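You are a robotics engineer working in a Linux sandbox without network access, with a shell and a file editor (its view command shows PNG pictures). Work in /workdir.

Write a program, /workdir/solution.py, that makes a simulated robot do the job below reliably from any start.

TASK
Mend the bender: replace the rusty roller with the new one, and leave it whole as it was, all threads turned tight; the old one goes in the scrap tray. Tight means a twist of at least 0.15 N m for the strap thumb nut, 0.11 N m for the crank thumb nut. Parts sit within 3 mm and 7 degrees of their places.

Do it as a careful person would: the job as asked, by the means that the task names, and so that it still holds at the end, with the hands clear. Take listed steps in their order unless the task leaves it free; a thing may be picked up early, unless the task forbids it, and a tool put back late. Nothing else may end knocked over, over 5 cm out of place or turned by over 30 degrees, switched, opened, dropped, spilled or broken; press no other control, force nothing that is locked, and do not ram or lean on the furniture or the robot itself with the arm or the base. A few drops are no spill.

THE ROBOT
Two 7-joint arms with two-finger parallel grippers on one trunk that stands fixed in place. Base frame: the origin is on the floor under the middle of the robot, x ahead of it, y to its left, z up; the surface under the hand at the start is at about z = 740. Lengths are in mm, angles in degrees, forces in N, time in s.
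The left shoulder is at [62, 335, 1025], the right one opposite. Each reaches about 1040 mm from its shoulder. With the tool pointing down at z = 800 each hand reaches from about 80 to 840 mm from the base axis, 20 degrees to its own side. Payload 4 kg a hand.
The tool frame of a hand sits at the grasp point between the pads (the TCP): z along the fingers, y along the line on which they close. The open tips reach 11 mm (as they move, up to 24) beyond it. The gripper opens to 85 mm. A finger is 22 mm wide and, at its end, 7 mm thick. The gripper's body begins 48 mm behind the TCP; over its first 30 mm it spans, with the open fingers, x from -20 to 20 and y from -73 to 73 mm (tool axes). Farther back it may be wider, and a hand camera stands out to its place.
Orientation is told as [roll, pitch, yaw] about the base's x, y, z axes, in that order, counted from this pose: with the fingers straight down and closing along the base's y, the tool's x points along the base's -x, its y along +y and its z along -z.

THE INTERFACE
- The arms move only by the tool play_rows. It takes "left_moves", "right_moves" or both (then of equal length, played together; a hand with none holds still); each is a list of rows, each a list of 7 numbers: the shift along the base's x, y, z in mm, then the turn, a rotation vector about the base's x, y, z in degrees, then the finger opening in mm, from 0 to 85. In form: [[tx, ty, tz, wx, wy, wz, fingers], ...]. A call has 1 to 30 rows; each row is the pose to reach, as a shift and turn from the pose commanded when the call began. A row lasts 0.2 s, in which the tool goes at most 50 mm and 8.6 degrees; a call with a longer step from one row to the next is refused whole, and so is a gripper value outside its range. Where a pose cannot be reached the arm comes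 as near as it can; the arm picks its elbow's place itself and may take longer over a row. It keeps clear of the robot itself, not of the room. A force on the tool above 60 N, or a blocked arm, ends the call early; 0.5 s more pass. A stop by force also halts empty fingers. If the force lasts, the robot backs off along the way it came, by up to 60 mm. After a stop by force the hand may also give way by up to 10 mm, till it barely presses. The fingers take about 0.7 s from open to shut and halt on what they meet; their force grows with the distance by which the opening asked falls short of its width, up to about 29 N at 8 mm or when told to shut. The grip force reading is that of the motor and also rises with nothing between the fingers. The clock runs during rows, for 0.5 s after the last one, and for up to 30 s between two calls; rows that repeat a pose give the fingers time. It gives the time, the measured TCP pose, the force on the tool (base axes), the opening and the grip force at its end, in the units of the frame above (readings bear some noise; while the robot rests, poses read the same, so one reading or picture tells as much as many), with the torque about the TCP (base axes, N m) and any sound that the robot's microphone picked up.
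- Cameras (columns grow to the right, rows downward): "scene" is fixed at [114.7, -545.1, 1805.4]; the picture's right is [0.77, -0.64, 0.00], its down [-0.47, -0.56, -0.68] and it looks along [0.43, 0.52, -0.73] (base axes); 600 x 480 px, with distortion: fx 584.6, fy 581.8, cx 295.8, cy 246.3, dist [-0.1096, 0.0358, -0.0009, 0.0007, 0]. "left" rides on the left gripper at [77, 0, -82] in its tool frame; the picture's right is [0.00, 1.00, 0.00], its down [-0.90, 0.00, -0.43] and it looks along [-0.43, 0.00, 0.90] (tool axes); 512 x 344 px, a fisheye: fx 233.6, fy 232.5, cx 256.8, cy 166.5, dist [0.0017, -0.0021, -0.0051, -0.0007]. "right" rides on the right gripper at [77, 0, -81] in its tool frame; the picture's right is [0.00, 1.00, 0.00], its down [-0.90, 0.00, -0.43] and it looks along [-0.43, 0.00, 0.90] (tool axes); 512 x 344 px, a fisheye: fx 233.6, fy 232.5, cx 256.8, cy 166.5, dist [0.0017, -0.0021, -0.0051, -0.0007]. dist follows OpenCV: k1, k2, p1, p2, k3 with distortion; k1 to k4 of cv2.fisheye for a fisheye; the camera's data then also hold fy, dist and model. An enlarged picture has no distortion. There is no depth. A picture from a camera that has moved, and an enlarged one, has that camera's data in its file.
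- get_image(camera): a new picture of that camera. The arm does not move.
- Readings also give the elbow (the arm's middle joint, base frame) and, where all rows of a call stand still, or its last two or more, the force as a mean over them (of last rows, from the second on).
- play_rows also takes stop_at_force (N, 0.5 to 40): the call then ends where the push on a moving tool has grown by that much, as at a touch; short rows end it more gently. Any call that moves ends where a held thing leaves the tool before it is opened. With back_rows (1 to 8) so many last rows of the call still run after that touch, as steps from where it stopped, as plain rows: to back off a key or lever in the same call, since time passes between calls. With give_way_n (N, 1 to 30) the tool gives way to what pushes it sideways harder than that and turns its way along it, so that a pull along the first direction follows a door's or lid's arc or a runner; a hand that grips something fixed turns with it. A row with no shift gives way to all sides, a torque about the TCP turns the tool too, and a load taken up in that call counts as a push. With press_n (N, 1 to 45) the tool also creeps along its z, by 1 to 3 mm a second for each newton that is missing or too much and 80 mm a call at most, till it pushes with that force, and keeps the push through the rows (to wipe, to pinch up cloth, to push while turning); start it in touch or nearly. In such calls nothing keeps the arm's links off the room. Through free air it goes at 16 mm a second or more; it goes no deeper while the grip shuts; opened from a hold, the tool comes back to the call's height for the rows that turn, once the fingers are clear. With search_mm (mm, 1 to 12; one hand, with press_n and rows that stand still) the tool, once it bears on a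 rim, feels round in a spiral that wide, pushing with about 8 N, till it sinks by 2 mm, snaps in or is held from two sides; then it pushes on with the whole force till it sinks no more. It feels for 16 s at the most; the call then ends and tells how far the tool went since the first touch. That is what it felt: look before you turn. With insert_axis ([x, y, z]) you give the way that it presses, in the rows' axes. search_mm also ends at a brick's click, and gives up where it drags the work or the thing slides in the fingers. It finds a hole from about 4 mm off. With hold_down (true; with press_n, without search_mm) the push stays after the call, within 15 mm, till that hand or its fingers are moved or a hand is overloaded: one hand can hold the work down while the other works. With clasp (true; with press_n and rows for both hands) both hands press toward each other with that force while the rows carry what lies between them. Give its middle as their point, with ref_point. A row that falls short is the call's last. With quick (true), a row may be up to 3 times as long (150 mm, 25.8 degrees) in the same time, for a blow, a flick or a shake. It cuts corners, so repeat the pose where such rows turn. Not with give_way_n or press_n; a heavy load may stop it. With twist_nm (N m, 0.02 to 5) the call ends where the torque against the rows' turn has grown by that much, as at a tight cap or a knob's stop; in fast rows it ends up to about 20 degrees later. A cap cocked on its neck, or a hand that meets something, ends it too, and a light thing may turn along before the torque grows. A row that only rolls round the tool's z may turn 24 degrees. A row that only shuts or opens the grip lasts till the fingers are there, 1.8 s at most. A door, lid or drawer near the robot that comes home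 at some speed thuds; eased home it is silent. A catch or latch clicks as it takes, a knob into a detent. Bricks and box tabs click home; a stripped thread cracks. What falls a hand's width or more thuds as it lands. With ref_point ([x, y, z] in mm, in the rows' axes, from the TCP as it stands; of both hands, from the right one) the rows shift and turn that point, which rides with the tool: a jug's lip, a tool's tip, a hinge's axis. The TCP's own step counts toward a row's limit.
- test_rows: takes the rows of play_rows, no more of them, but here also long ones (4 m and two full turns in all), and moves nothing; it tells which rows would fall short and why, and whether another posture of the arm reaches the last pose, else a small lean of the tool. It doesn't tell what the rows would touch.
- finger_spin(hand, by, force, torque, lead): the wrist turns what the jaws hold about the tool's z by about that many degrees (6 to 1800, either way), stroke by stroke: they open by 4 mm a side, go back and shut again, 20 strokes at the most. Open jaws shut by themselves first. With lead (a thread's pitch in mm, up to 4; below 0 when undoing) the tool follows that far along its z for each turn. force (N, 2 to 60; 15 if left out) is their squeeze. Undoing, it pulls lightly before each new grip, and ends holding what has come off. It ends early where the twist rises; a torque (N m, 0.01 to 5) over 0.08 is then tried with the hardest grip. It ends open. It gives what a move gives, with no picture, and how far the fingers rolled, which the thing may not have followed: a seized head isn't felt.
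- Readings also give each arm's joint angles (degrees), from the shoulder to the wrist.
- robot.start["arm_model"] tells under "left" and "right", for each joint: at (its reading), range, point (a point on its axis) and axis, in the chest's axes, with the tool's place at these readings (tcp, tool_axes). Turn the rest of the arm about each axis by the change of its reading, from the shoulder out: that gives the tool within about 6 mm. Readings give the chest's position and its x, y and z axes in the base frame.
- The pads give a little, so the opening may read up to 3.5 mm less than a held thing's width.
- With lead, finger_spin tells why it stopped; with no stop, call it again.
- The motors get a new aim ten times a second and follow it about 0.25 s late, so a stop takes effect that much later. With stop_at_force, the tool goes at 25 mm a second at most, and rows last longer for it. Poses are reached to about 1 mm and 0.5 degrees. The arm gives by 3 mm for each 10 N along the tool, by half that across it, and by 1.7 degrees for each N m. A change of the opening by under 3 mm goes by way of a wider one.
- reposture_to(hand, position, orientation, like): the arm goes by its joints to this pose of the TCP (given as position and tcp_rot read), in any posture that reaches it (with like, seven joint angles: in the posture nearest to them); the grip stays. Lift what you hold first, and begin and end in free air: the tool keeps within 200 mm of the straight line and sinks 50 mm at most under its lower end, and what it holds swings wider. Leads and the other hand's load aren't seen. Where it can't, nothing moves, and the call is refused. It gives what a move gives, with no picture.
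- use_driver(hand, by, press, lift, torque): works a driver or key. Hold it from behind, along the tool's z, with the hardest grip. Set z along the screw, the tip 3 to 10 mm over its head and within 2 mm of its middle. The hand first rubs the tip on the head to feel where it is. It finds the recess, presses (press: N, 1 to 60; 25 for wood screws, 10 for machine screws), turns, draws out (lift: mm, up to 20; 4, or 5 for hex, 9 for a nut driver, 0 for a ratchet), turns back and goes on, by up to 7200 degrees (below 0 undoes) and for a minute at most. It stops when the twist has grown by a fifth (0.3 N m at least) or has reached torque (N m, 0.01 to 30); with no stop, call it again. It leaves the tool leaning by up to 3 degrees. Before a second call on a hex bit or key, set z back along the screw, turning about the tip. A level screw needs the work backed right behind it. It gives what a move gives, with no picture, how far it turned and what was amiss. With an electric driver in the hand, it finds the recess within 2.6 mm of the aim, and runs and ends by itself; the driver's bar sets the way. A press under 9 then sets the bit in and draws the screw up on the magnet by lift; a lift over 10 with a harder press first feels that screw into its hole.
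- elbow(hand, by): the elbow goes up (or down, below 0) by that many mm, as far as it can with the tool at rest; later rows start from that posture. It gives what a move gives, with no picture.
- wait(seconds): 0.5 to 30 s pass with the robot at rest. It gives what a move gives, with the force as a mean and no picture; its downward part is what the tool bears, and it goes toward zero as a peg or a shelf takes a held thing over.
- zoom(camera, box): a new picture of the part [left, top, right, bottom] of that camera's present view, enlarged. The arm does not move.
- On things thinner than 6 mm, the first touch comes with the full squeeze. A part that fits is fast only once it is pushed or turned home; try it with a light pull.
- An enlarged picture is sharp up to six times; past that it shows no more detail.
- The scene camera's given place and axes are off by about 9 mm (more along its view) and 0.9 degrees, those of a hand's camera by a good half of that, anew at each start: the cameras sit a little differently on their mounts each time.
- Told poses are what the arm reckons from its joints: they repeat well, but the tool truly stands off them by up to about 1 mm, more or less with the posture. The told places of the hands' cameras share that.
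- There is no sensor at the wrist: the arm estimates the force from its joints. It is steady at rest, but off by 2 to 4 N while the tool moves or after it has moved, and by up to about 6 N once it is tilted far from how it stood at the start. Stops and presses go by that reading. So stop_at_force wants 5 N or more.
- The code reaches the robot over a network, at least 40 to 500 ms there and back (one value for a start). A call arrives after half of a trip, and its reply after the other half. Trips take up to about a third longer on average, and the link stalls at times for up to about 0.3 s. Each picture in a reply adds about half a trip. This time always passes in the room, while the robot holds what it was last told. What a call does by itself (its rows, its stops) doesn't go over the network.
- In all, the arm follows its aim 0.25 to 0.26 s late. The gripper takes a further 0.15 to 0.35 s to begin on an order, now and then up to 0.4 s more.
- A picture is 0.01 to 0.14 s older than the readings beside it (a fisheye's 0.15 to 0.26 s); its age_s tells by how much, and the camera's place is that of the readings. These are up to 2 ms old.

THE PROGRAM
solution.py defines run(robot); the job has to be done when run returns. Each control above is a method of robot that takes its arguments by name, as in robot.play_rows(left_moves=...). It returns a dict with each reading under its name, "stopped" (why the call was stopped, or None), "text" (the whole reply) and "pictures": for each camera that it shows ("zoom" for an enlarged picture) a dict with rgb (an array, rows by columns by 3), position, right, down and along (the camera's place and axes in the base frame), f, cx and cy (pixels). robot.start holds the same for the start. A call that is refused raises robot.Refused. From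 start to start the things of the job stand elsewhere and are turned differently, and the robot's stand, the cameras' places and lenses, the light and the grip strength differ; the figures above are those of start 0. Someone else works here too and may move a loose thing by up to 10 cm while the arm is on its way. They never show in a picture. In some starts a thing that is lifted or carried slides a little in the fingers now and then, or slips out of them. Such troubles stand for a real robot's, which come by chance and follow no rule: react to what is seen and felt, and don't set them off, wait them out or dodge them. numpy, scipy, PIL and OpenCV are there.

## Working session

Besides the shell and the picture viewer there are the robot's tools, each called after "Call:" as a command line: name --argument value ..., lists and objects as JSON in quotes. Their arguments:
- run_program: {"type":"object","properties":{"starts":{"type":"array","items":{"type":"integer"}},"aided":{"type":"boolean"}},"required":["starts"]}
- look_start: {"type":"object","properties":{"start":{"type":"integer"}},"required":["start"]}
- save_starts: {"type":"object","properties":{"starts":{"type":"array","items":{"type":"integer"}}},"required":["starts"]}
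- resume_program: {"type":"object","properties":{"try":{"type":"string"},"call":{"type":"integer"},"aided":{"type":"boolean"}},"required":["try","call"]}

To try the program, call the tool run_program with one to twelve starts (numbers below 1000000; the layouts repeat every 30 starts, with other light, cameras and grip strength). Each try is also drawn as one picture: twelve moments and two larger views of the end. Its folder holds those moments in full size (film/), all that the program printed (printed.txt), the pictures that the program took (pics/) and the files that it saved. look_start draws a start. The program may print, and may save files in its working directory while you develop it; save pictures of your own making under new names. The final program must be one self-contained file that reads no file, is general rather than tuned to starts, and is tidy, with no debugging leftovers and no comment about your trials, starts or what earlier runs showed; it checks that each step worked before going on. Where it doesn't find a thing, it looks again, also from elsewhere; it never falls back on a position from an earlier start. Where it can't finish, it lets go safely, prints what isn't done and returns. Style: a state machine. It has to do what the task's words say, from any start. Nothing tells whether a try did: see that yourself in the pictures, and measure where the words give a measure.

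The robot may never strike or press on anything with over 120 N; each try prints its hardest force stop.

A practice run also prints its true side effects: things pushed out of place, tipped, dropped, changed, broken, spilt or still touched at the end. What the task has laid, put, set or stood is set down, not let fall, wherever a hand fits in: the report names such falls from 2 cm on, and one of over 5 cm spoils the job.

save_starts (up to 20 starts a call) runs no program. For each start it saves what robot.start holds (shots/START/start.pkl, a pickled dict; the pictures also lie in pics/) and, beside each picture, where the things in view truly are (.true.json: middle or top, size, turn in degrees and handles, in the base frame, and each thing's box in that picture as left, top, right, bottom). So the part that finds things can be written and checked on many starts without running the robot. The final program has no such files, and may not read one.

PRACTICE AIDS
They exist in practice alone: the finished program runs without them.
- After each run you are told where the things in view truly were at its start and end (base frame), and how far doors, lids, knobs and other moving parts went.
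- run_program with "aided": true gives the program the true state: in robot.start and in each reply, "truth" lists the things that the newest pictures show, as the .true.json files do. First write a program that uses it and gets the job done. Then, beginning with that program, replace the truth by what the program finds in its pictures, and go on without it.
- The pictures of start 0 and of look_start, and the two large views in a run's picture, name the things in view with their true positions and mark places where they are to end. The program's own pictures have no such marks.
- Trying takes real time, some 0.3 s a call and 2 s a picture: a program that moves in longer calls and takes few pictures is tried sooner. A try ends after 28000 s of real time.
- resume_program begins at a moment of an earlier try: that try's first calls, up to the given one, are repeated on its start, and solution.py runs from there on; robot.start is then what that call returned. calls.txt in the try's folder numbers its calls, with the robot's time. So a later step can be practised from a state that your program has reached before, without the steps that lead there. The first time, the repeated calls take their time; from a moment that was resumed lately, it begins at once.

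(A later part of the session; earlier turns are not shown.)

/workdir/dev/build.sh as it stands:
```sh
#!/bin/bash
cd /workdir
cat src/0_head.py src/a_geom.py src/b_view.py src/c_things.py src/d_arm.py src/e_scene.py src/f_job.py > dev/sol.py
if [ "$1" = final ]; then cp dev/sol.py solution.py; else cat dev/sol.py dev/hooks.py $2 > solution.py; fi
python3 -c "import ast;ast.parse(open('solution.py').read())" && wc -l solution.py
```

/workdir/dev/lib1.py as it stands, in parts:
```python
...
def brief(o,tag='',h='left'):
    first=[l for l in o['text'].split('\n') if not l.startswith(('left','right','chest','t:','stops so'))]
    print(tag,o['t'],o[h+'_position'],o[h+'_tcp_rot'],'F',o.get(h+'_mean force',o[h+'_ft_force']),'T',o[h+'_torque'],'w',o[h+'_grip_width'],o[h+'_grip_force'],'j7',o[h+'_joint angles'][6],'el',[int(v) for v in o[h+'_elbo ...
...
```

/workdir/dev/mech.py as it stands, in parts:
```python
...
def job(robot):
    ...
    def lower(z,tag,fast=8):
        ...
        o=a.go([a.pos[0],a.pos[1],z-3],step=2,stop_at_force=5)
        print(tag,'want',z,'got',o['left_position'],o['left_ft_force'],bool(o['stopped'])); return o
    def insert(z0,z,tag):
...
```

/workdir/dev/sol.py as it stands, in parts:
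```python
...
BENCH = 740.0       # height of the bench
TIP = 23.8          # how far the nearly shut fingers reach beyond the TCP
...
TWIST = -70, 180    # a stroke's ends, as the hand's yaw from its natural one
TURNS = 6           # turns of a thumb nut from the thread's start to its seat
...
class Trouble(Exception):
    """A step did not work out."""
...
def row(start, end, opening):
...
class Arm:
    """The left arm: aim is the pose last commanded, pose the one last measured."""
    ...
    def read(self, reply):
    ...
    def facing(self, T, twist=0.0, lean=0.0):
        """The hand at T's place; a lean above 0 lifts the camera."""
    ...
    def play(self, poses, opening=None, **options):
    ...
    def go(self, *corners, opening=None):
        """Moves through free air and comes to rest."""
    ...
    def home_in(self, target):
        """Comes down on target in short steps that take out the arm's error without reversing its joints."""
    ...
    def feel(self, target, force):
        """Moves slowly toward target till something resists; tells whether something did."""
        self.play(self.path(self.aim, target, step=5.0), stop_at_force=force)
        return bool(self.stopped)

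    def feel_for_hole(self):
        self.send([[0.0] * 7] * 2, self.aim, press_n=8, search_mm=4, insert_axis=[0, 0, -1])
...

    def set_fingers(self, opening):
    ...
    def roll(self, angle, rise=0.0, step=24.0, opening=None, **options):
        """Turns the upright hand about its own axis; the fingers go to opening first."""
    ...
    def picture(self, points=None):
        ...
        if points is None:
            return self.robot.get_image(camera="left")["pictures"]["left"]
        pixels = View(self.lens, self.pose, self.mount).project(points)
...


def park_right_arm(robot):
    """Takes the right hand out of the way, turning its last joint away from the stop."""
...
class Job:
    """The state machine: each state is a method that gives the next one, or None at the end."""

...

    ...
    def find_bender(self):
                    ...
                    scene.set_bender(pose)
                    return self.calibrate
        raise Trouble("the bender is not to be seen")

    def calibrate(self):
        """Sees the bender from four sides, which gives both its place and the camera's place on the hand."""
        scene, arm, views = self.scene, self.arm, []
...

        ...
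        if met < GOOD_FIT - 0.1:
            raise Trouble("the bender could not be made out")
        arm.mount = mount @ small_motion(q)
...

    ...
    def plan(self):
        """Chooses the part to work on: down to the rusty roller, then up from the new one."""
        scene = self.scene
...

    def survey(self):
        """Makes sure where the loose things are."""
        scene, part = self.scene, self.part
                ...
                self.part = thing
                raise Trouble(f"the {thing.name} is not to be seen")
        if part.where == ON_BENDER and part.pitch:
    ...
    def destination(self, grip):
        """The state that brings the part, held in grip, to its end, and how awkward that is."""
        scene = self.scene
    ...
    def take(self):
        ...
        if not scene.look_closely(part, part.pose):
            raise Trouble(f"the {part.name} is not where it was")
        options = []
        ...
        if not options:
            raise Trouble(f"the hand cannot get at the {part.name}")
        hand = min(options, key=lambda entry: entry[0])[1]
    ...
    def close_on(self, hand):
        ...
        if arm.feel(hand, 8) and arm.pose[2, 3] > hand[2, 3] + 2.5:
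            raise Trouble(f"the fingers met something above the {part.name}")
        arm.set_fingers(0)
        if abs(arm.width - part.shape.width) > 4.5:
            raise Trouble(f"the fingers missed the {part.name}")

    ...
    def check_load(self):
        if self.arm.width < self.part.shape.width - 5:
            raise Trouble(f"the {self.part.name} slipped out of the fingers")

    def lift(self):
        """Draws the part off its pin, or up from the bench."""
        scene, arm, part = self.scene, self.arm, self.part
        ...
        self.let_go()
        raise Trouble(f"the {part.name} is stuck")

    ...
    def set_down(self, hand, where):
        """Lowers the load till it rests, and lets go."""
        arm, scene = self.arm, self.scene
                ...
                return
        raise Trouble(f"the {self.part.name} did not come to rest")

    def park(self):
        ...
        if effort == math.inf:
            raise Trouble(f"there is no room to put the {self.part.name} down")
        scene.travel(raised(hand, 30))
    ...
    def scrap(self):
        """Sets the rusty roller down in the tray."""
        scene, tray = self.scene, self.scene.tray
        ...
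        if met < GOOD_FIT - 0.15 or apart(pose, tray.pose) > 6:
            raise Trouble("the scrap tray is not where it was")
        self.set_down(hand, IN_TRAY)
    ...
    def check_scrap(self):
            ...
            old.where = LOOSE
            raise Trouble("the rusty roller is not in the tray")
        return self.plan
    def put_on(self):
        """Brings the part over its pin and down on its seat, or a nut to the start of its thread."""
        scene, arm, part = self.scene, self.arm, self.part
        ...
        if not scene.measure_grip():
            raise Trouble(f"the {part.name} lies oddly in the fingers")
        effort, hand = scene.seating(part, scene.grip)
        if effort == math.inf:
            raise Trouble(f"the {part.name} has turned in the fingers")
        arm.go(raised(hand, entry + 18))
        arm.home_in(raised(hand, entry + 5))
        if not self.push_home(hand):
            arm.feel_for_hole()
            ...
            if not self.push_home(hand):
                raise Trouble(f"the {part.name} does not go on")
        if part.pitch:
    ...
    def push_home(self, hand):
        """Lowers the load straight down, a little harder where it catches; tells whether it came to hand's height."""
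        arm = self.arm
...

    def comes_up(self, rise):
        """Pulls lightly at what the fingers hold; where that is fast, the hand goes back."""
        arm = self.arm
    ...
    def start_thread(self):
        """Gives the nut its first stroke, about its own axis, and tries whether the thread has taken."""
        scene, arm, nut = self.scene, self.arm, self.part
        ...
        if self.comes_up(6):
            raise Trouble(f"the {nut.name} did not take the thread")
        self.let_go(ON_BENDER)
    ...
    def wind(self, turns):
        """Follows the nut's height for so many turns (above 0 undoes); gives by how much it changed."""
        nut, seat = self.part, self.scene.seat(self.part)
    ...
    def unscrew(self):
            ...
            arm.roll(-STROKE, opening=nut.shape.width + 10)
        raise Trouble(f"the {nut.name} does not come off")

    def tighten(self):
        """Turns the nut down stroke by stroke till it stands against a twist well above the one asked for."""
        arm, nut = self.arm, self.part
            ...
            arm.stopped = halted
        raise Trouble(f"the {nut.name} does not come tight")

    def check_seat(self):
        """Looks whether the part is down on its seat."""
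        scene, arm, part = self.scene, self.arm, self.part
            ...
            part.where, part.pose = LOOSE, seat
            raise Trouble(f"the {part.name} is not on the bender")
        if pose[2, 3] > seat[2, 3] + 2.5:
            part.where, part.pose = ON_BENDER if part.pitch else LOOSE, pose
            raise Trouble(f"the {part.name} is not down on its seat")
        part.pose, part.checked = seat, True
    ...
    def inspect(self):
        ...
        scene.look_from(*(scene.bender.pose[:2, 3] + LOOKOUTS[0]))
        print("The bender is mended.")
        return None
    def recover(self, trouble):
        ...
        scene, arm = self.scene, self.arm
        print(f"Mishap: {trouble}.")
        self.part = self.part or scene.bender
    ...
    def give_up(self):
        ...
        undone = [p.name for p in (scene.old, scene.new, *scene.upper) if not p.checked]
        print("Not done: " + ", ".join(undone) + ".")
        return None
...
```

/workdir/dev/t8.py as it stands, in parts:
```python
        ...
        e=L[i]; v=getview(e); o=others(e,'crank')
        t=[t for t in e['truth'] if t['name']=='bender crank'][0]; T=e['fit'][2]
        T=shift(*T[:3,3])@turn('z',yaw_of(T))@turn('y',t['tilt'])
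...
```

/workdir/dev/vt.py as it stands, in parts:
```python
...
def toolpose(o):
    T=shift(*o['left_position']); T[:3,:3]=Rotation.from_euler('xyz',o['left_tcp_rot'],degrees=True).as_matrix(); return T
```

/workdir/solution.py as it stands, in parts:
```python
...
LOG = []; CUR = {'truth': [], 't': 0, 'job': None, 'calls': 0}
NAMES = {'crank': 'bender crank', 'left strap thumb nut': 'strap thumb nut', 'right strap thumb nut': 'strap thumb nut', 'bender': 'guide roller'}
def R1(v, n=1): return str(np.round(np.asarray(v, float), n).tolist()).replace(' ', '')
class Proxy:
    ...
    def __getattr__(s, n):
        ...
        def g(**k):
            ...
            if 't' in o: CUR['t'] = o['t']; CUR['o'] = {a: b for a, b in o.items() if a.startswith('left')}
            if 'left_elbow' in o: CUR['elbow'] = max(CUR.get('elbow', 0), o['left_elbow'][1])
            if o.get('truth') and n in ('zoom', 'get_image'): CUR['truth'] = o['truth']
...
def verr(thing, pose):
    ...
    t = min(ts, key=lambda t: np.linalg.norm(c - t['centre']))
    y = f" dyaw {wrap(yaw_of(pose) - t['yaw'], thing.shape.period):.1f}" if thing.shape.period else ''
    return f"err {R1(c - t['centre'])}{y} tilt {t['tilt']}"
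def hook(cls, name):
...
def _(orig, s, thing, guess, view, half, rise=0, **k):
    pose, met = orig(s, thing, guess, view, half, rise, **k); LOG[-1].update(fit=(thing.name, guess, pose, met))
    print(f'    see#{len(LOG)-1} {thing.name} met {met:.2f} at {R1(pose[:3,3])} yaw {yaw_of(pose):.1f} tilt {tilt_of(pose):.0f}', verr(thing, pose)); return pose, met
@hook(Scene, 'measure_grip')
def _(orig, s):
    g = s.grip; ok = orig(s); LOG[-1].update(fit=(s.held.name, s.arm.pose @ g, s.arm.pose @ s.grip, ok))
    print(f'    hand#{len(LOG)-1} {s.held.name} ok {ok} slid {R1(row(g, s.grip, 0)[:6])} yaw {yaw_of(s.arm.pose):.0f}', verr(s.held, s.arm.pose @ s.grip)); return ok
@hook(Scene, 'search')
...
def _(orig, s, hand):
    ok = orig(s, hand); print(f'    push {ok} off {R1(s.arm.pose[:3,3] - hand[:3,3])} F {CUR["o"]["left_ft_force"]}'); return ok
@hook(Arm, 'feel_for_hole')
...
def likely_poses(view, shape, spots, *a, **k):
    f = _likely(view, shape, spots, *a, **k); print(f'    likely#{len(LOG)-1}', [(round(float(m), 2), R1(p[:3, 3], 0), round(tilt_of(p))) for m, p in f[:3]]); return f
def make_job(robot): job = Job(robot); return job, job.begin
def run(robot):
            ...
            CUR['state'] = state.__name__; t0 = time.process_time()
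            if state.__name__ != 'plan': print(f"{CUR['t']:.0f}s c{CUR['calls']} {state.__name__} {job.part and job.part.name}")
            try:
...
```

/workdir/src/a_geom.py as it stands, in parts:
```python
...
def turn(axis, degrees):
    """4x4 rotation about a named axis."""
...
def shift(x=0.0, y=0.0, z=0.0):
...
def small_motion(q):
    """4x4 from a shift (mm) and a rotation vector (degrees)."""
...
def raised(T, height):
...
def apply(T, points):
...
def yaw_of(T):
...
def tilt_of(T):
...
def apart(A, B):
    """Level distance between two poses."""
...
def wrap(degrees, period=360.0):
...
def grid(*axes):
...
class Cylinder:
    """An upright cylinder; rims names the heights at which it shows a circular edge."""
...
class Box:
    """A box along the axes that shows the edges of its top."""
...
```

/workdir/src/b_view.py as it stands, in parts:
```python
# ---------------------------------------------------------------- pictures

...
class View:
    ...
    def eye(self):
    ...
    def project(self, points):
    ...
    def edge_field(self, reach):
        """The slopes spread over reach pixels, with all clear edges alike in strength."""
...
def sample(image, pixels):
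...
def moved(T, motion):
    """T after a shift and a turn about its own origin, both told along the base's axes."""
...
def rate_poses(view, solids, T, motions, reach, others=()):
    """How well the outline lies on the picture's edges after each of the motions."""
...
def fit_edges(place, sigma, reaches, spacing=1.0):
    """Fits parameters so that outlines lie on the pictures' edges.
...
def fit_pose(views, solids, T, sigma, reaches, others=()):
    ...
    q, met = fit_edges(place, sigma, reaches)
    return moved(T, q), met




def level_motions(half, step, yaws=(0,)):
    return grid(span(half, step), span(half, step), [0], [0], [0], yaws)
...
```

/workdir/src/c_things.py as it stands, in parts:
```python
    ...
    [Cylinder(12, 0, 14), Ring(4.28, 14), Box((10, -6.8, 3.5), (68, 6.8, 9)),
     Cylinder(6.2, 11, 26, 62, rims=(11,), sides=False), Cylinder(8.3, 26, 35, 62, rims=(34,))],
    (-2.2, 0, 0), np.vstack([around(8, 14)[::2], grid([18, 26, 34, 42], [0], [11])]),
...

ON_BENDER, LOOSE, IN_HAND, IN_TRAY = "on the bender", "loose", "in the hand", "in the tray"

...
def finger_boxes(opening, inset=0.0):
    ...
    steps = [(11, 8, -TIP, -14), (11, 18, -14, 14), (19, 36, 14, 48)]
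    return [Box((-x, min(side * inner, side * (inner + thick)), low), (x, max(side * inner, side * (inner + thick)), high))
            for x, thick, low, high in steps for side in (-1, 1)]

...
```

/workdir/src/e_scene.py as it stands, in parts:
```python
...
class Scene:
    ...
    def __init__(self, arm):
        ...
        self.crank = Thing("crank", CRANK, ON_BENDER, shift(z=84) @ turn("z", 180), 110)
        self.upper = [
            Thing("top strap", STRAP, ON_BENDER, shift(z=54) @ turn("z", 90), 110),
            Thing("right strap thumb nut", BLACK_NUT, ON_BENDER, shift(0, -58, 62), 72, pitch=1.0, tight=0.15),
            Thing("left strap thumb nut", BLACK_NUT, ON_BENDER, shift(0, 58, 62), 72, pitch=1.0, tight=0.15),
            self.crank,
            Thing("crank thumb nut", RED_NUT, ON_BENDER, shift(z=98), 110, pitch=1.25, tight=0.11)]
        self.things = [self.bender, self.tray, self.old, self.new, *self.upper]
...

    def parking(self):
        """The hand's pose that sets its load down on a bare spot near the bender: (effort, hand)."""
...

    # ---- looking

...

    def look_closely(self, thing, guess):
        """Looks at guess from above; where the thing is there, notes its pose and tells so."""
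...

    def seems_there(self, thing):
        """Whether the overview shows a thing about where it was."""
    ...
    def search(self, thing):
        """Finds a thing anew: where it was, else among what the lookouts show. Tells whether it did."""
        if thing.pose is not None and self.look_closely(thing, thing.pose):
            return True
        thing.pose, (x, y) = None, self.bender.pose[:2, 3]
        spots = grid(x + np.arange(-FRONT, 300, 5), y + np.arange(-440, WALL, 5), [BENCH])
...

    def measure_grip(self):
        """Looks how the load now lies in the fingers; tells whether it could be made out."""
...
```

View /workdir/start0/pics/000_scene.png

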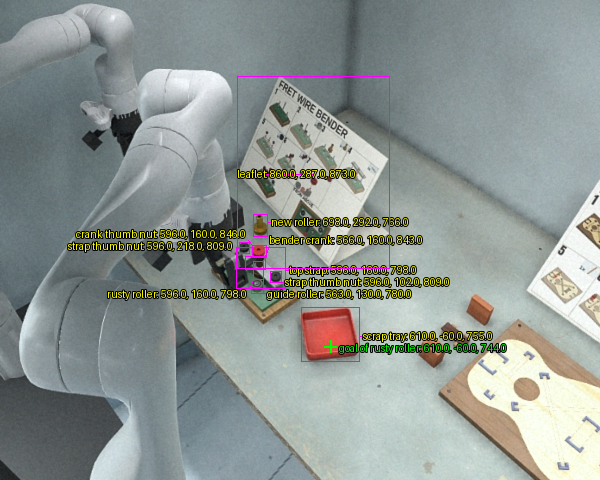

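```bash
cd /workdir; python3 - <<'EOF'
import re
def sub(path, a, b, n=1):
    s=open(path).read(); assert s.count(a)>=1, (path,a); s=s.replace(a,b) if n==0 else s.replace(a,b,n); open(path,'w').write(s)
sub('src/c_things.py','Cylinder(8.3, 26, 35, 62, rims=(34,))','Cylinder(8.75, 26, 35, 62, rims=(34,))')
sub('src/c_things.py','ON_BENDER, LOOSE, IN_HAND, IN_TRAY = "on the bender", "loose", "in the hand", "in the tray"',
 'ON_BENDER, JAMMED, LOOSE, IN_HAND, IN_TRAY = "on the bender", "jammed", "loose", "in the hand", "in the tray"')
sub('src/c_things.py','''    return [Box((-x, min(side * inner, side * (inner + thick)), low), (x, max(side * inner, side * (inner + thick)), high))
            for x, thick, low, high in steps for side in (-1, 1)]''','''    return [Box((-x, y, low), (x, y + thick, high)) for x, thick, low, high in steps for y in (inner, -inner - thick)]''')
sub('src/b_view.py','return moved(T, q), met\n\n\n\n\n','return moved(T, q), met\n\n\n')
s=open('src/e_scene.py').read()
a=s.index('    def parking(self):'); b=s.index('    # ---- looking')
s=s[:a]+'''    def bare_spot(self, shape, grip, taken):
        """The hand's pose that sets a shape down near the bender, away from the points taken: (effort, hand)."""
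        x, y = self.bender.pose[:2, 3]
        things, options = cKDTree(taken[:, :2]), []
        clutter = np.linalg.norm(self.overview.edge_field(4.0), axis=2)
        yaws = {0: [0], 180: [0, 90], 360: [180, 210, 240]}[shape.period]
        for dx, dy, yaw in grid(range(-165, 61, 15), range(-210, 271, 15), yaws):
            pose = shift(x + dx, y + dy, BENCH) @ turn("z", yaw) @ shape.rests[0]
            points = apply(pose, shape.points)
            room = things.query(points[::3, :2])[0].min()
            border = min(points[:, 0].min() - x + FRONT, x + BACK - points[:, 0].max(),
                         y + WALL - 60 - points[:, 1].max())
            if room > 16 and border > 22 and not self.over_tray(pose):
                busy = sample(clutter, self.overview.project(apply(pose, shape.outside))).mean()
                options.append((math.hypot(dx, dy) / 70 + 50 / (room - 12) + 55 / (border - 12) + 5 * busy, pose))
        best = math.inf, None
        for cost, pose in sorted(options, key=lambda entry: entry[0]):
            if cost + 1.5 < best[0]:
                effort, hand = self.easiest(self.hands_for(shape, pose, grip, (0, 45, 90, 180)), shape.width + 16)
                best = min(best, (cost + effort, hand), key=lambda entry: entry[0])
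        return best

    def parking(self):
        """Where the hand sets its load down, leaving room for the long strap while that is yet to come off."""
        taken = self.cloud()
        if self.strap.where == self.old.where == ON_BENDER:
            grip = shift(z=STRAP.depth - STRAP.contact[2] - TIP)
            effort, hand = self.bare_spot(STRAP, grip, taken)
            if effort < math.inf:
                taken = np.vstack([taken, apply(hand @ grip, STRAP.points)])
        return self.bare_spot(self.held.shape, self.grip, taken)

    def over_tray(self, pose):
        tray = self.tray.pose
        return tray is not None and np.abs(apply(np.linalg.inv(tray), pose[:3, 3])[:2]).max() < 50

    def over_pin(self, part, pose):
        return part.seat is not None and apart(pose, self.seat(part)) < 12

'''+s[b:]
s=s.replace('''        self.upper = [
            Thing("top strap", STRAP, ON_BENDER, shift(z=54) @ turn("z", 90), 110),
''','''        self.strap = Thing("top strap", STRAP, ON_BENDER, shift(z=54) @ turn("z", 90), 110)
        self.upper = [
            self.strap,
''')
a=s.index('    def look_closely('); b=s.index('    def seems_there')
s=s[:a]+'''    def look_closely(self, thing, guess, rise=0):
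        """Looks at guess from above; where the thing is there, notes its pose and tells so."""
        middle = shift(*apply(guess, thing.shape.points).mean(0))
        effort, hand = self.easiest([self.arm.facing(middle, twist, lean) @ shift(37, 0, 138)
                                     for twist in (0, 45, 90) for lean in (0, 12, 25, 38)], 85)
        if effort == math.inf:
            return False
        self.travel(hand)
        pose, met = self.refine(thing, guess, self.view(thing, guess, 14), 0 if rise else 15, rise)
        twins = [t for t in self.standing(thing) if t.shape.width == thing.shape.width and apart(t.pose, pose) < 15]
        if met < GOOD_FIT or twins:
            return False
        thing.pose = pose
        return True

'''+s[b:]
s=s.replace('''        if thing.pose is not None and self.look_closely(thing, thing.pose):
            return True
''','''        if thing.pose is not None and self.over_pin(thing, thing.pose):
            if self.look_closely(thing, self.seat(thing), rise=20):
                thing.where = ON_BENDER
                return True
        elif thing.pose is not None and self.look_closely(thing, thing.pose):
            return True
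''')
open('src/e_scene.py','w').write(s)
EOF
cat > src/f_job.py <<'EOF'
# ---------------------------------------------------------------- the job

STROKE = TWIST[1] - TWIST[0]
PATIENCE = 7        # mishaps with one thing after which the job is given up


class Job:
    """The state machine: each state is a method that gives the next one, or None at the end."""

    def __init__(self, robot):
        self.robot, self.arm = robot, Arm(robot)
        self.scene = Scene(self.arm)
        self.part = self.scene.bender

    # ---- finding the work

    def begin(self):
        park_right_arm(self.robot)
        return self.find_bender

    def find_bender(self):
        scene = self.scene
        spots = grid(np.arange(300, 800, 8), np.arange(-150, 450, 8), [BENCH])
        for x, y in ((500, 180), (600, 100), (420, 250), (480, -50))[scene.bender.mishaps % 4:]:
            scene.look_from(x, y)
            for mark, pose in likely_poses(scene.overview, FRAME, spots)[:1]:
                if mark > 0.12:
                    scene.set_bender(pose)
                    return self.calibrate
        raise Trouble("the bender is not to be seen")

    def calibrate(self):
        """Sees the bender from four sides, which gives both its place and the camera's place on the hand."""
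        scene, arm, views = self.scene, self.arm, []
        for twist, aside, height in ((-40, 60, 200), (-40, 0, 170), (140, 0, 170), (140, 60, 200)):
            scene.travel(arm.facing(raised(scene.bender.pose, height), twist) @ shift(aside))
            views.append(scene.view(scene.bender, scene.bender.pose, 0))
        marks = [scene.bender] + [part for part in scene.upper if part is not scene.crank]
        motions, rows, shifts = level_motions(21, 1.5), [0.15 * np.eye(3, 5)], [np.zeros(3)]
        for view in views:
            rating = sum(rate_poses(view, t.shape.solids, t.pose, motions, 2.0, scene.others(t)) for t in marks)
            ray = raised(scene.bender.pose, 70)[:3, 3] - view.eye
            across = np.eye(3) - np.outer(ray, ray) / (ray @ ray)
            rows.append(across @ np.c_[-view.pose[:3, :3], np.eye(3, 2)])
            shifts.append(across @ motions[rating.argmax(), :3])
        rough = np.linalg.lstsq(np.vstack(rows), np.concatenate(shifts), rcond=None)[0]
        mount, bender = arm.mount @ shift(*rough[:3]), shift(*rough[3:]) @ scene.bender.pose

        def place(q):
            scene.set_bender(bender @ shift(*q[6:8]) @ turn("z", q[8]))
            for view in views:
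                view.pose = view.hand @ mount @ small_motion(q)
            return [(view, t.shape.solids, t.pose, scene.others(t) + view.in_hand) for view in views for t in marks]

        q, met = fit_edges(place, [8, 8, 8, 1, 1, 1, 10, 10, 5], (4, 3) + FINE)
        place(q)
        if met < GOOD_FIT - 0.1:
            raise Trouble("the bender could not be made out")
        arm.mount = mount @ small_motion(q)
        pose, met = scene.refine(scene.crank, scene.crank.pose, views[-1], 0)
        if met > GOOD_FIT:
            scene.crank.seat = shift(z=scene.crank.seat[2, 3]) @ turn("z", yaw_of(pose) - yaw_of(scene.bender.pose))
        scene.bender.checked = True
        return self.survey

    def survey(self):
        """Makes sure where the loose things are."""
        scene = self.scene
        scene.look_from(*(scene.bender.pose[:2, 3] + LOOKOUTS[0]))
        for thing in [t for t in scene.things if t.where == LOOSE and not scene.seems_there(t)]:
            self.part = thing
            if not scene.search(thing):
                raise Trouble(f"the {thing.name} is not to be seen")
        return self.plan

    def plan(self):
        """Chooses the part to work on: down to the rusty roller, then up from the new one."""
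        scene = self.scene
        if scene.old.where == ON_BENDER:
            self.part = next(p for p in (*scene.upper[::-1], scene.old) if p.where == ON_BENDER)
            return self.unscrew if self.part.pitch else self.take
        self.part = part = next((p for p in (scene.old, scene.new, *scene.upper) if not p.checked), scene.crank)
        if part.checked:
            return self.check_crank
        if part.where == ON_BENDER:
            return self.tighten if part.pitch else self.check_seat
        return self.unscrew if part.where == JAMMED else self.take

    # ---- taking and setting down

    def destination(self, grip):
        """The state that brings the part, held in grip, to its end, and how awkward that is."""
        scene = self.scene
        if self.part is scene.old:
            return self.scrap, scene.scrapping(grip)[0]
        if scene.old.where == ON_BENDER:
            return self.park, 0.0
        return self.put_on, scene.seating(self.part, grip)[0]

    def take(self):
        scene, part, shape = self.scene, self.part, self.part.shape
        if not scene.look_closely(part, part.pose):
            raise Trouble(f"the {part.name} is not where it was")
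        options = []
        for effort, hand in scene.holds(part):
            if effort < math.inf:
                onward = self.destination(between_pads(shape, np.linalg.inv(hand) @ part.pose))[1]
                options.append((effort + min(onward, 40), hand))
        if not options:
            raise Trouble(f"the hand cannot get at the {part.name}")
        hand = min(options, key=lambda entry: entry[0])[1]
        scene.travel(raised(hand, 36), shape.width + 16)
        pose, met = scene.refine(part, part.pose, scene.view(part, part.pose), 6)
        if met < GOOD_FIT - 0.1 or apart(pose, part.pose) > 3:
            raise Trouble(f"the {part.name} is not where it was")
        self.close_on(hand)
        self.take_up()
        return self.lift

    def close_on(self, hand):
        arm, part = self.arm, self.part
        arm.home_in(raised(hand, 18))
        if arm.feel(hand, 8) and arm.pose[2, 3] > hand[2, 3] + 2.5:
            raise Trouble(f"the fingers met something above the {part.name}")
        arm.set_fingers(0)
        if abs(arm.width - part.shape.width) > 4.5:
            raise Trouble(f"the fingers missed the {part.name}")

    def take_up(self):
        scene, part = self.scene, self.part
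        scene.held, scene.grip = part, between_pads(part.shape, np.linalg.inv(self.arm.pose) @ part.pose)

    def has_load(self):
        return self.arm.width > self.scene.held.shape.width - 5

    def check_load(self):
        if not self.has_load():
            raise Trouble(f"the {self.part.name} slipped out of the fingers")

    def lift(self):
        """Draws the part off its pin, or up from the bench."""
        scene, arm, part = self.scene, self.arm, self.part
        top = arm.aim[2, 3] + (BENCH + part.pin + 8 - part.pose[2, 3] if scene.over_pin(part, part.pose) else 15)
        for _ in range(4):
            stuck = arm.feel(raised(arm.aim, top - arm.aim[2, 3]), 14)
            self.check_load()
            if not stuck:
                part.where = IN_HAND
                state, effort = self.destination(scene.grip)
                return state if effort < math.inf else self.park
        self.let_go(part.where)
        raise Trouble(f"the {part.name} is stuck")

    def let_go(self, where):
        scene, arm = self.scene, self.arm
        part, scene.held = scene.held, None
        part.pose, part.where = arm.pose @ scene.grip, where
        arm.set_fingers(arm.width + 14)

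    def set_down(self, hand, where):
        """Lowers the load till it rests, and lets go."""
        arm, scene = self.arm, self.scene
        self.check_load()
        arm.go(raised(hand, 14))
        for force in (5, 8):
            touched = arm.feel(raised(hand, -7), force)
            self.check_load()
            if touched and arm.pose[2, 3] < hand[2, 3] + 9:
                self.let_go(where)
                self.part.pose = hand @ scene.grip
                arm.go(raised(arm.aim, 40))
                return
        raise Trouble(f"the {self.part.name} did not come to rest")

    def park(self):
        effort, hand = self.scene.parking()
        if effort == math.inf:
            raise Trouble(f"there is no room to put the {self.part.name} down")
        self.scene.travel(raised(hand, 30))
        self.set_down(hand, LOOSE)
        return self.survey

    def scrap(self):
        """Sets the rusty roller down in the tray."""
        scene, tray = self.scene, self.scene.tray
        if not scene.look_closely(tray, tray.pose):
            raise Trouble("the scrap tray is not where it was")
        effort, hand = scene.scrapping(scene.grip)
        if effort == math.inf:
            raise Trouble("the hand cannot get at the scrap tray")
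        scene.travel(raised(hand, 55))
        pose, met = scene.refine(tray, tray.pose, scene.view(tray, tray.pose), 9)
        if met < GOOD_FIT - 0.15 or apart(pose, tray.pose) > 6:
            raise Trouble("the scrap tray is not where it was")
        self.set_down(hand, IN_TRAY)
        self.check_scrap()
        return self.survey

    def check_scrap(self):
        scene, old = self.scene, self.scene.old
        old.checked = (scene.look_closely(old, old.pose) and scene.look_closely(scene.tray, scene.tray.pose)
                       and scene.over_tray(old.pose))
        if not old.checked:
            old.where = LOOSE
            raise Trouble("the rusty roller is not in the tray")

    # ---- building up

    def put_on(self):
        """Brings the part over its pin and down on its seat, or a nut to the start of its thread."""
        scene, arm, part = self.scene, self.arm, self.part
        entry = part.pin - part.seat[2, 3] - TURNS * part.pitch
        scene.travel(raised(scene.seating(part, scene.grip)[1], entry + 22))
        self.check_load()
        if not scene.measure_grip():
            raise Trouble(f"the {part.name} lies oddly in the fingers")
        effort, hand = scene.seating(part, scene.grip)
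        if effort == math.inf:
            raise Trouble(f"the {part.name} has turned in the fingers")
        arm.go(raised(hand, entry + 18))
        arm.home_in(raised(hand, entry + 5))
        if not self.push_home(hand):
            arm.feel_for_hole()
            self.check_load()
            if part.pitch:
                hand = shift(*(arm.pose[:2, 3] - hand[:2, 3])) @ hand
                arm.go(raised(arm.aim, 18))
                arm.home_in(raised(hand, entry + 5))
            if not self.push_home(hand):
                raise Trouble(f"the {part.name} does not go on")
        if part.pitch:
            return self.start_thread
        self.let_go(ON_BENDER)
        return self.check_seat

    def push_home(self, hand):
        """Lowers the load straight down, a little harder where it catches; tells whether it came to hand's height."""
        arm = self.arm
        for force in (6, 10):
            arm.feel(raised(arm.aim, hand[2, 3] - 5 - arm.aim[2, 3]), force)
            self.check_load()
            if arm.pose[2, 3] < hand[2, 3] + 1.8:
                return True
        return False

    def check_seat(self):
        """Looks whether the part is down on its seat."""
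        scene, arm, part = self.scene, self.arm, self.part
        seat = scene.seat(part)
        for twist in (0, 60, 120):
            scene.travel(arm.facing(raised(seat, 105), twist) @ shift(10), 85)
            pose, met = scene.refine(part, seat, scene.view(part, seat), 0, rise=16)
            if met > GOOD_FIT - 0.1 and pose[2, 3] < seat[2, 3] + 2.5:
                part.pose, part.checked = seat, True
                return self.survey
        if met < GOOD_FIT - 0.1:
            part.where, part.pose = LOOSE, seat
            raise Trouble(f"the {part.name} is not on the bender")
        part.where, part.pose = JAMMED if part.pitch else LOOSE, pose
        raise Trouble(f"the {part.name} is not down on its seat")

    # ---- threads

    def reach_nut(self, twist):
        hand = self.nut_hand(twist)
        self.scene.travel(raised(hand, 36), self.part.shape.width + 13)
        self.close_on(hand)

    def nut_hand(self, twist):
        shape = self.part.shape
        return self.arm.facing(raised(self.part.pose, shape.contact[2] + TIP - shape.depth), twist)

    def turns_left(self):
        return (self.part.pose[2, 3] - self.scene.seat(self.part)[2, 3]) / self.part.pitch

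    def wind(self, turns):
        """Follows the nut's height for so many turns (above 0 undoes); gives by how much it changed."""
        nut, before = self.part, self.turns_left()
        after = np.clip(before + turns, 0, TURNS + 0.3)
        nut.pose = raised(self.scene.seat(nut), after * nut.pitch)
        return (after - before) * nut.pitch

    def comes_up(self):
        """Pulls lightly at what the fingers hold; where that is fast, the hand goes back."""
        arm = self.arm
        aim, height = arm.aim, arm.pose[2, 3]
        arm.play([raised(aim, 6)])
        if arm.pose[2, 3] > height + 3.3:
            return True
        arm.play([aim])
        return False

    def unscrew(self):
        arm, nut = self.arm, self.part
        self.reach_nut(TWIST[0])
        for _ in range(14):
            arm.roll(STROKE, self.wind(STROKE / 360), opening=0)
            if self.turns_left() > TURNS - 0.3 and self.comes_up():
                nut.pose = raised(nut.pose, 5)
                self.take_up()
                return self.lift
            arm.roll(-STROKE, opening=nut.shape.width + 10)
        raise Trouble(f"the {nut.name} does not come off")

    def start_thread(self):
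        """Gives the nut its first stroke, about its own axis, and tries whether the thread has taken."""
        scene, arm, nut = self.scene, self.arm, self.part
        start, lead = arm.aim @ scene.grip, nut.pitch * 240 / 360
        arm.play([moved(start, [0, 0, -(lead + 1) * k, 0, 0, -240 * k]) @ np.linalg.inv(scene.grip)
                  for k in np.linspace(0, 1, 31)[1:]])
        self.check_load()
        if self.comes_up():
            raise Trouble(f"the {nut.name} did not take the thread")
        self.let_go(ON_BENDER)
        nut.pose = raised(scene.seat(nut), TURNS * nut.pitch - lead)
        return self.tighten

    def twist_borne(self, opening):
        """Turns on at a nut and lets go: gives the twist that it stood against."""
        arm = self.arm
        arm.roll(-40, step=8, opening=0)
        torque = arm.torque
        arm.set_fingers(opening)
        return abs(torque - arm.torque)

    def tighten(self):
        """Turns the nut down stroke by stroke till it stands against a twist well above the one asked for."""
        arm, nut = self.arm, self.part
        wide, halted = nut.shape.width + 10, False
        self.reach_nut(TWIST[1])
        for _ in range(14):
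            if (halted or self.turns_left() < 0.01) and self.twist_borne(wide) > nut.tight + 0.08:
                nut.pose = self.scene.seat(nut)
                return self.check_seat
            angle = arm.twist(arm.aim) - TWIST[0]
            arm.roll(-angle, self.wind(-angle / 360), opening=0, twist_nm=0.35)
            halted = bool(arm.stopped)
            if halted:
                arm.set_fingers(wide)
                arm.go(self.nut_hand(arm.twist(arm.pose)))
            arm.roll(TWIST[1] - arm.twist(arm.aim), opening=wide)
        raise Trouble(f"the {nut.name} does not come tight")

    # ---- finishing

    def check_crank(self):
        """Looks whether the crank points as it did."""
        scene, crank = self.scene, self.part
        if not scene.look_closely(crank, crank.pose, rise=1):
            raise Trouble("the crank could not be made out")
        return self.inspect if abs(self.crank_error()) < 2.5 else self.turn_crank

    def crank_error(self):
        return wrap(yaw_of(self.part.pose) - yaw_of(self.scene.seat(self.part)))

    def turn_crank(self):
        """Turns the crank back to its place; its nut then has to be tried again."""
        scene, arm, crank = self.scene, self.arm, self.part
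        crank.mishaps += 1
        if crank.mishaps > PATIENCE:
            crank.checked = False
            return self.give_up
        effort, hand = min(scene.holds(crank), key=lambda entry: entry[0])
        if effort == math.inf:
            raise Trouble("the hand cannot get at the crank")
        scene.travel(raised(hand, 36), crank.shape.width + 16)
        self.close_on(hand)
        self.take_up()
        arm.go(scene.seat(crank) @ np.linalg.inv(crank.pose) @ arm.aim)
        self.let_go(ON_BENDER)
        crank.pose, scene.upper[-1].checked = scene.seat(crank), False
        arm.go(raised(arm.aim, 40))
        return self.plan

    def inspect(self):
        scene, self.part = self.scene, self.scene.old
        self.check_scrap()
        scene.look_from(*(scene.bender.pose[:2, 3] + LOOKOUTS[0]))
        print("The bender is mended.")
        return None

    # ---- mishaps

    def recover(self, trouble):
        print(f"Mishap: {trouble}.")
        self.part.mishaps += 1
        return self.give_up if self.part.mishaps > PATIENCE + 2 else self.get_clear

    def get_clear(self):
        """Lifts the hand from whatever it was at, and chooses how to go on."""
        scene, arm = self.scene, self.arm
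        arm.aim = arm.pose
        if scene.held and not self.has_load():
            self.let_go(LOOSE)
            if not scene.over_pin(self.part, self.part.pose):
                self.part.pose = raised(self.part.pose, BENCH - self.part.pose[2, 3])
        if not scene.held:
            arm.set_fingers(min(85, arm.width + 14))
        arm.feel(raised(arm.aim, np.clip(BENCH + 190 - arm.pose[2, 3], 0, 110)), 20)
        if scene.held:
            return self.park
        if self.part.mishaps >= PATIENCE:
            return self.give_up
        return self.survey if scene.bender.checked else self.find_bender

    def give_up(self):
        """Sets down what the hand holds, takes the hand away and tells what is left."""
        scene, arm = self.scene, self.arm
        try:
            arm.aim = arm.pose
            if scene.held:
                arm.feel(raised(arm.aim, BENCH + TIP - arm.pose[2, 3]), 6)
            arm.set_fingers(min(85, arm.width + 14))
            arm.feel(raised(arm.aim, BENCH + 260 - arm.pose[2, 3]), 20)
        except (Trouble, self.robot.Refused) as trouble:
            print(f"Mishap: {trouble}.")
        print("Not done: " + ", ".join(p.name for p in (scene.old, scene.new, *scene.upper) if not p.checked) + ".")
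        return None


def run(robot):
    job = Job(robot)
    state = job.begin
    while state:
        try:
            state = state()
        except (Trouble, robot.Refused) as trouble:
            state = job.recover(trouble)
EOF
cat > dev/hooks.py <<'EOF'


# ======== dev hooks
import pickle, time, traceback, builtins
LOG = []; CUR = {'truth': [], 't': 0, 'job': None, 'calls': 0, 'elbow': (0, '')}
_LOGF = open('log.txt', 'w')
def print(*a):
    builtins.print(*a, file=_LOGF); _LOGF.flush()
    if str(a[0]).startswith(('END', 'Trace', 'Not done')): builtins.print(*a)
NAMES = {'crank': 'bender crank', 'left strap thumb nut': 'strap thumb nut', 'right strap thumb nut': 'strap thumb nut', 'bender': 'guide roller'}
def R1(v, n=1): return str(np.round(np.asarray(v, float), n).tolist()).replace(' ', '')
class Proxy:
    def __init__(s, r): s.r = r; s.start = r.start; s.Refused = r.Refused
    def __getattr__(s, n):
        f = getattr(s.r, n)
        def g(**k):
            o = f(**k); CUR['calls'] += 1
            if 't' in o: CUR['t'] = o['t']; CUR['o'] = {a: b for a, b in o.items() if a.startswith('left')}
            if 'left_elbow' in o: CUR['elbow'] = max(CUR['elbow'], (o['left_elbow'][1], f"c{CUR['calls']}"))
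            if o.get('truth') and n in ('zoom', 'get_image'): CUR['truth'] = o['truth']
            if n in ('zoom', 'get_image'):
                p = dict(list(o['pictures'].values())[0]); p['rgb'] = cv2.imencode('.png', p['rgb'])[1]
                j = CUR['job']
                LOG.append(dict(pic=p, hand=j.arm.pose, mount=j.arm.mount, width=j.arm.width, truth=o.get('truth'), state=CUR.get('state'), part=j.part and j.part.name, t=CUR['t'], call=CUR['calls'], grip=j.scene.grip, held=j.scene.held and j.scene.held.name, poses={t.name: t.pose for t in j.scene.things}))
            extra = [l for l in o['text'].split('\n') if l and not l.startswith(('left', 'right', 'chest', 't:', 'stops so'))] if 't' in o else []
            extra = [l for l in extra if not ('stop_at_force' in k and 'grew' in l) and 'torque grew' not in l]
            if extra: print('      !', CUR['calls'], n, '; '.join(extra)[:200], 'at', o.get('left_position'))
            return o
        return g
def verr(thing, pose):
    ts = [t for t in CUR['truth'] if t['name'] == NAMES.get(thing.name, thing.name) and 'centre' in t]
    if not ts or thing.name == 'bender': return ''
    p = apply(pose, thing.shape.points); c = apply(pose, (thing.shape.points.min(0) + thing.shape.points.max(0)) / 2)
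    if thing.name == 'crank': c = apply(pose, (29.5, 0, 20))
    t = min(ts, key=lambda t: np.linalg.norm(c - t['centre']))
    y = f" dyaw {wrap(yaw_of(pose) - t['yaw'], thing.shape.period):.1f}" if thing.shape.period else ''
    return f"err {R1(c - t['centre'])}{y} tilt {t['tilt']}"
def hook(cls, name):
    def deco(f):
        orig = getattr(cls, name)
        def g(self, *a, **k): return f(orig, self, *a, **k)
        g.__name__ = name; setattr(cls, name, g)
    return deco
@hook(Scene, 'refine')
def _(orig, s, thing, guess, view, half, rise=0, **k):
    pose, met = orig(s, thing, guess, view, half, rise, **k); LOG[-1].update(fit=(thing.name, guess, pose, met))
    print(f'    see#{len(LOG)-1} {thing.name} met {met:.2f} at {R1(pose[:3,3])} yaw {yaw_of(pose):.1f} tilt {tilt_of(pose):.0f}', verr(thing, pose)); return pose, met
@hook(Scene, 'measure_grip')
def _(orig, s):
    g = s.grip; ok = orig(s); LOG[-1].update(fit=(s.held.name, s.arm.pose @ g, s.arm.pose @ s.grip, ok))
    print(f'    hand#{len(LOG)-1} {s.held.name} ok {ok} slid {R1(row(g, s.grip, 0)[:6])} yaw {yaw_of(s.arm.pose):.0f}', verr(s.held, s.arm.pose @ s.grip)); return ok
@hook(Scene, 'search')
def _(orig, s, thing):
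    print('    search', thing.name); return orig(s, thing)
@hook(Job, 'push_home')
def _(orig, s, hand):
    ok = orig(s, hand); print(f'    push {ok} off {R1(s.arm.pose[:3,3] - hand[:3,3])} F {CUR["o"]["left_ft_force"]}'); return ok
@hook(Job, 'twist_borne')
def _(orig, s, *a):
    v = orig(s, *a); print(f'    twist {v:.2f} left {s.turns_left():.2f}')
    if s.part.name == 'crank thumb nut': peek(s, 'after test')
    return v
def peek(job, label):
    if not job.robot.start.get('truth'): return
    o = job.robot.r.get_image(camera='left'); CUR['calls'] += 1
    print('    peek', label, [(t['name'][:8], t['yaw'], t['tilt'], t['centre'][2]) for t in o['truth'] if 'crank' in t['name']])
@hook(Job, 'wind')
def _(orig, s, turns):
    if turns < 0 and s.part.name == 'crank thumb nut' and (s.turns_left() < 1.5 or s.turns_left() > 5): peek(s, f'left {s.turns_left():.2f}')
    return orig(s, turns)
@hook(Job, 'comes_up')
def _(orig, s):
    z = s.arm.pose[2, 3]; play = s.arm.play; got = []
    def spy(*a, **k):
        play(*a, **k); got.append((round(s.arm.pose[2, 3] - z, 1), CUR['o']['left_ft_force'][2]))
    s.arm.play = spy
    try: ok = orig(s)
    finally: del s.arm.play
    print(f'    pull {ok} rise/F {got[0][0]} {got[0][1]}'); return ok
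@hook(Arm, 'feel_for_hole')
def _(orig, s):
    a = s.pose; orig(s); print('    spiral', R1(s.pose[:3, 3] - a[:3, 3]))
_likely = likely_poses
def likely_poses(view, shape, spots, *a, **k):
    f = _likely(view, shape, spots, *a, **k); print(f'    likely#{len(LOG)-1}', [(round(float(m), 2), R1(p[:3, 3], 0), round(tilt_of(p))) for m, p in f[:3]]); return f
def make_job(robot): job = Job(robot); return job, job.begin
def run(robot):
    robot = Proxy(robot); job, state = make_job(robot); CUR['job'] = job; mishaps = 0
    try:
        while state:
            CUR['state'] = state.__name__
            if state.__name__ != 'plan': print(f"{CUR['t']:.0f}s c{CUR['calls']} {state.__name__} {job.part and job.part.name}")
            try:
                name = state.__name__; state = state()
                if name == 'calibrate': print('    bender', R1(job.scene.bender.pose[:3, 3]), round(yaw_of(job.scene.bender.pose), 2), 'mount', R1(job.arm.mount[:3, 3]), verr(job.scene.upper[-1], job.scene.upper[-1].pose))
            except (Trouble, robot.Refused) as trouble:
                mishaps += 1; state = job.recover(trouble)
    except Exception:
        print(traceback.format_exc())
    finally:
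        print('END t', CUR['t'], 'calls', CUR['calls'], 'mishaps', mishaps, 'elbow', CUR.get('elbow'), 'cpu', round(time.process_time()))
        pickle.dump(LOG, open('log.pkl', 'wb'))
EOF
dev/build.sh; grep -h '!' runs/01[23]*/printed.txt | cut -c1-200 | sort | uniq -c | sort -rn | head -20
```

```text
1434 solution.py
      1       ! 453 play_rows stopped in row 10 (left hand): the torque grew by the amount asked; the commanded pose is now the measured one
      1       ! 364 play_rows stopped in row 12 (left hand): the torque grew by the amount asked; the commanded pose is now the measured one
      1       ! 306 play_rows stopped in row 11 (left hand): the torque grew by the amount asked; the commanded pose is now the measured one
```

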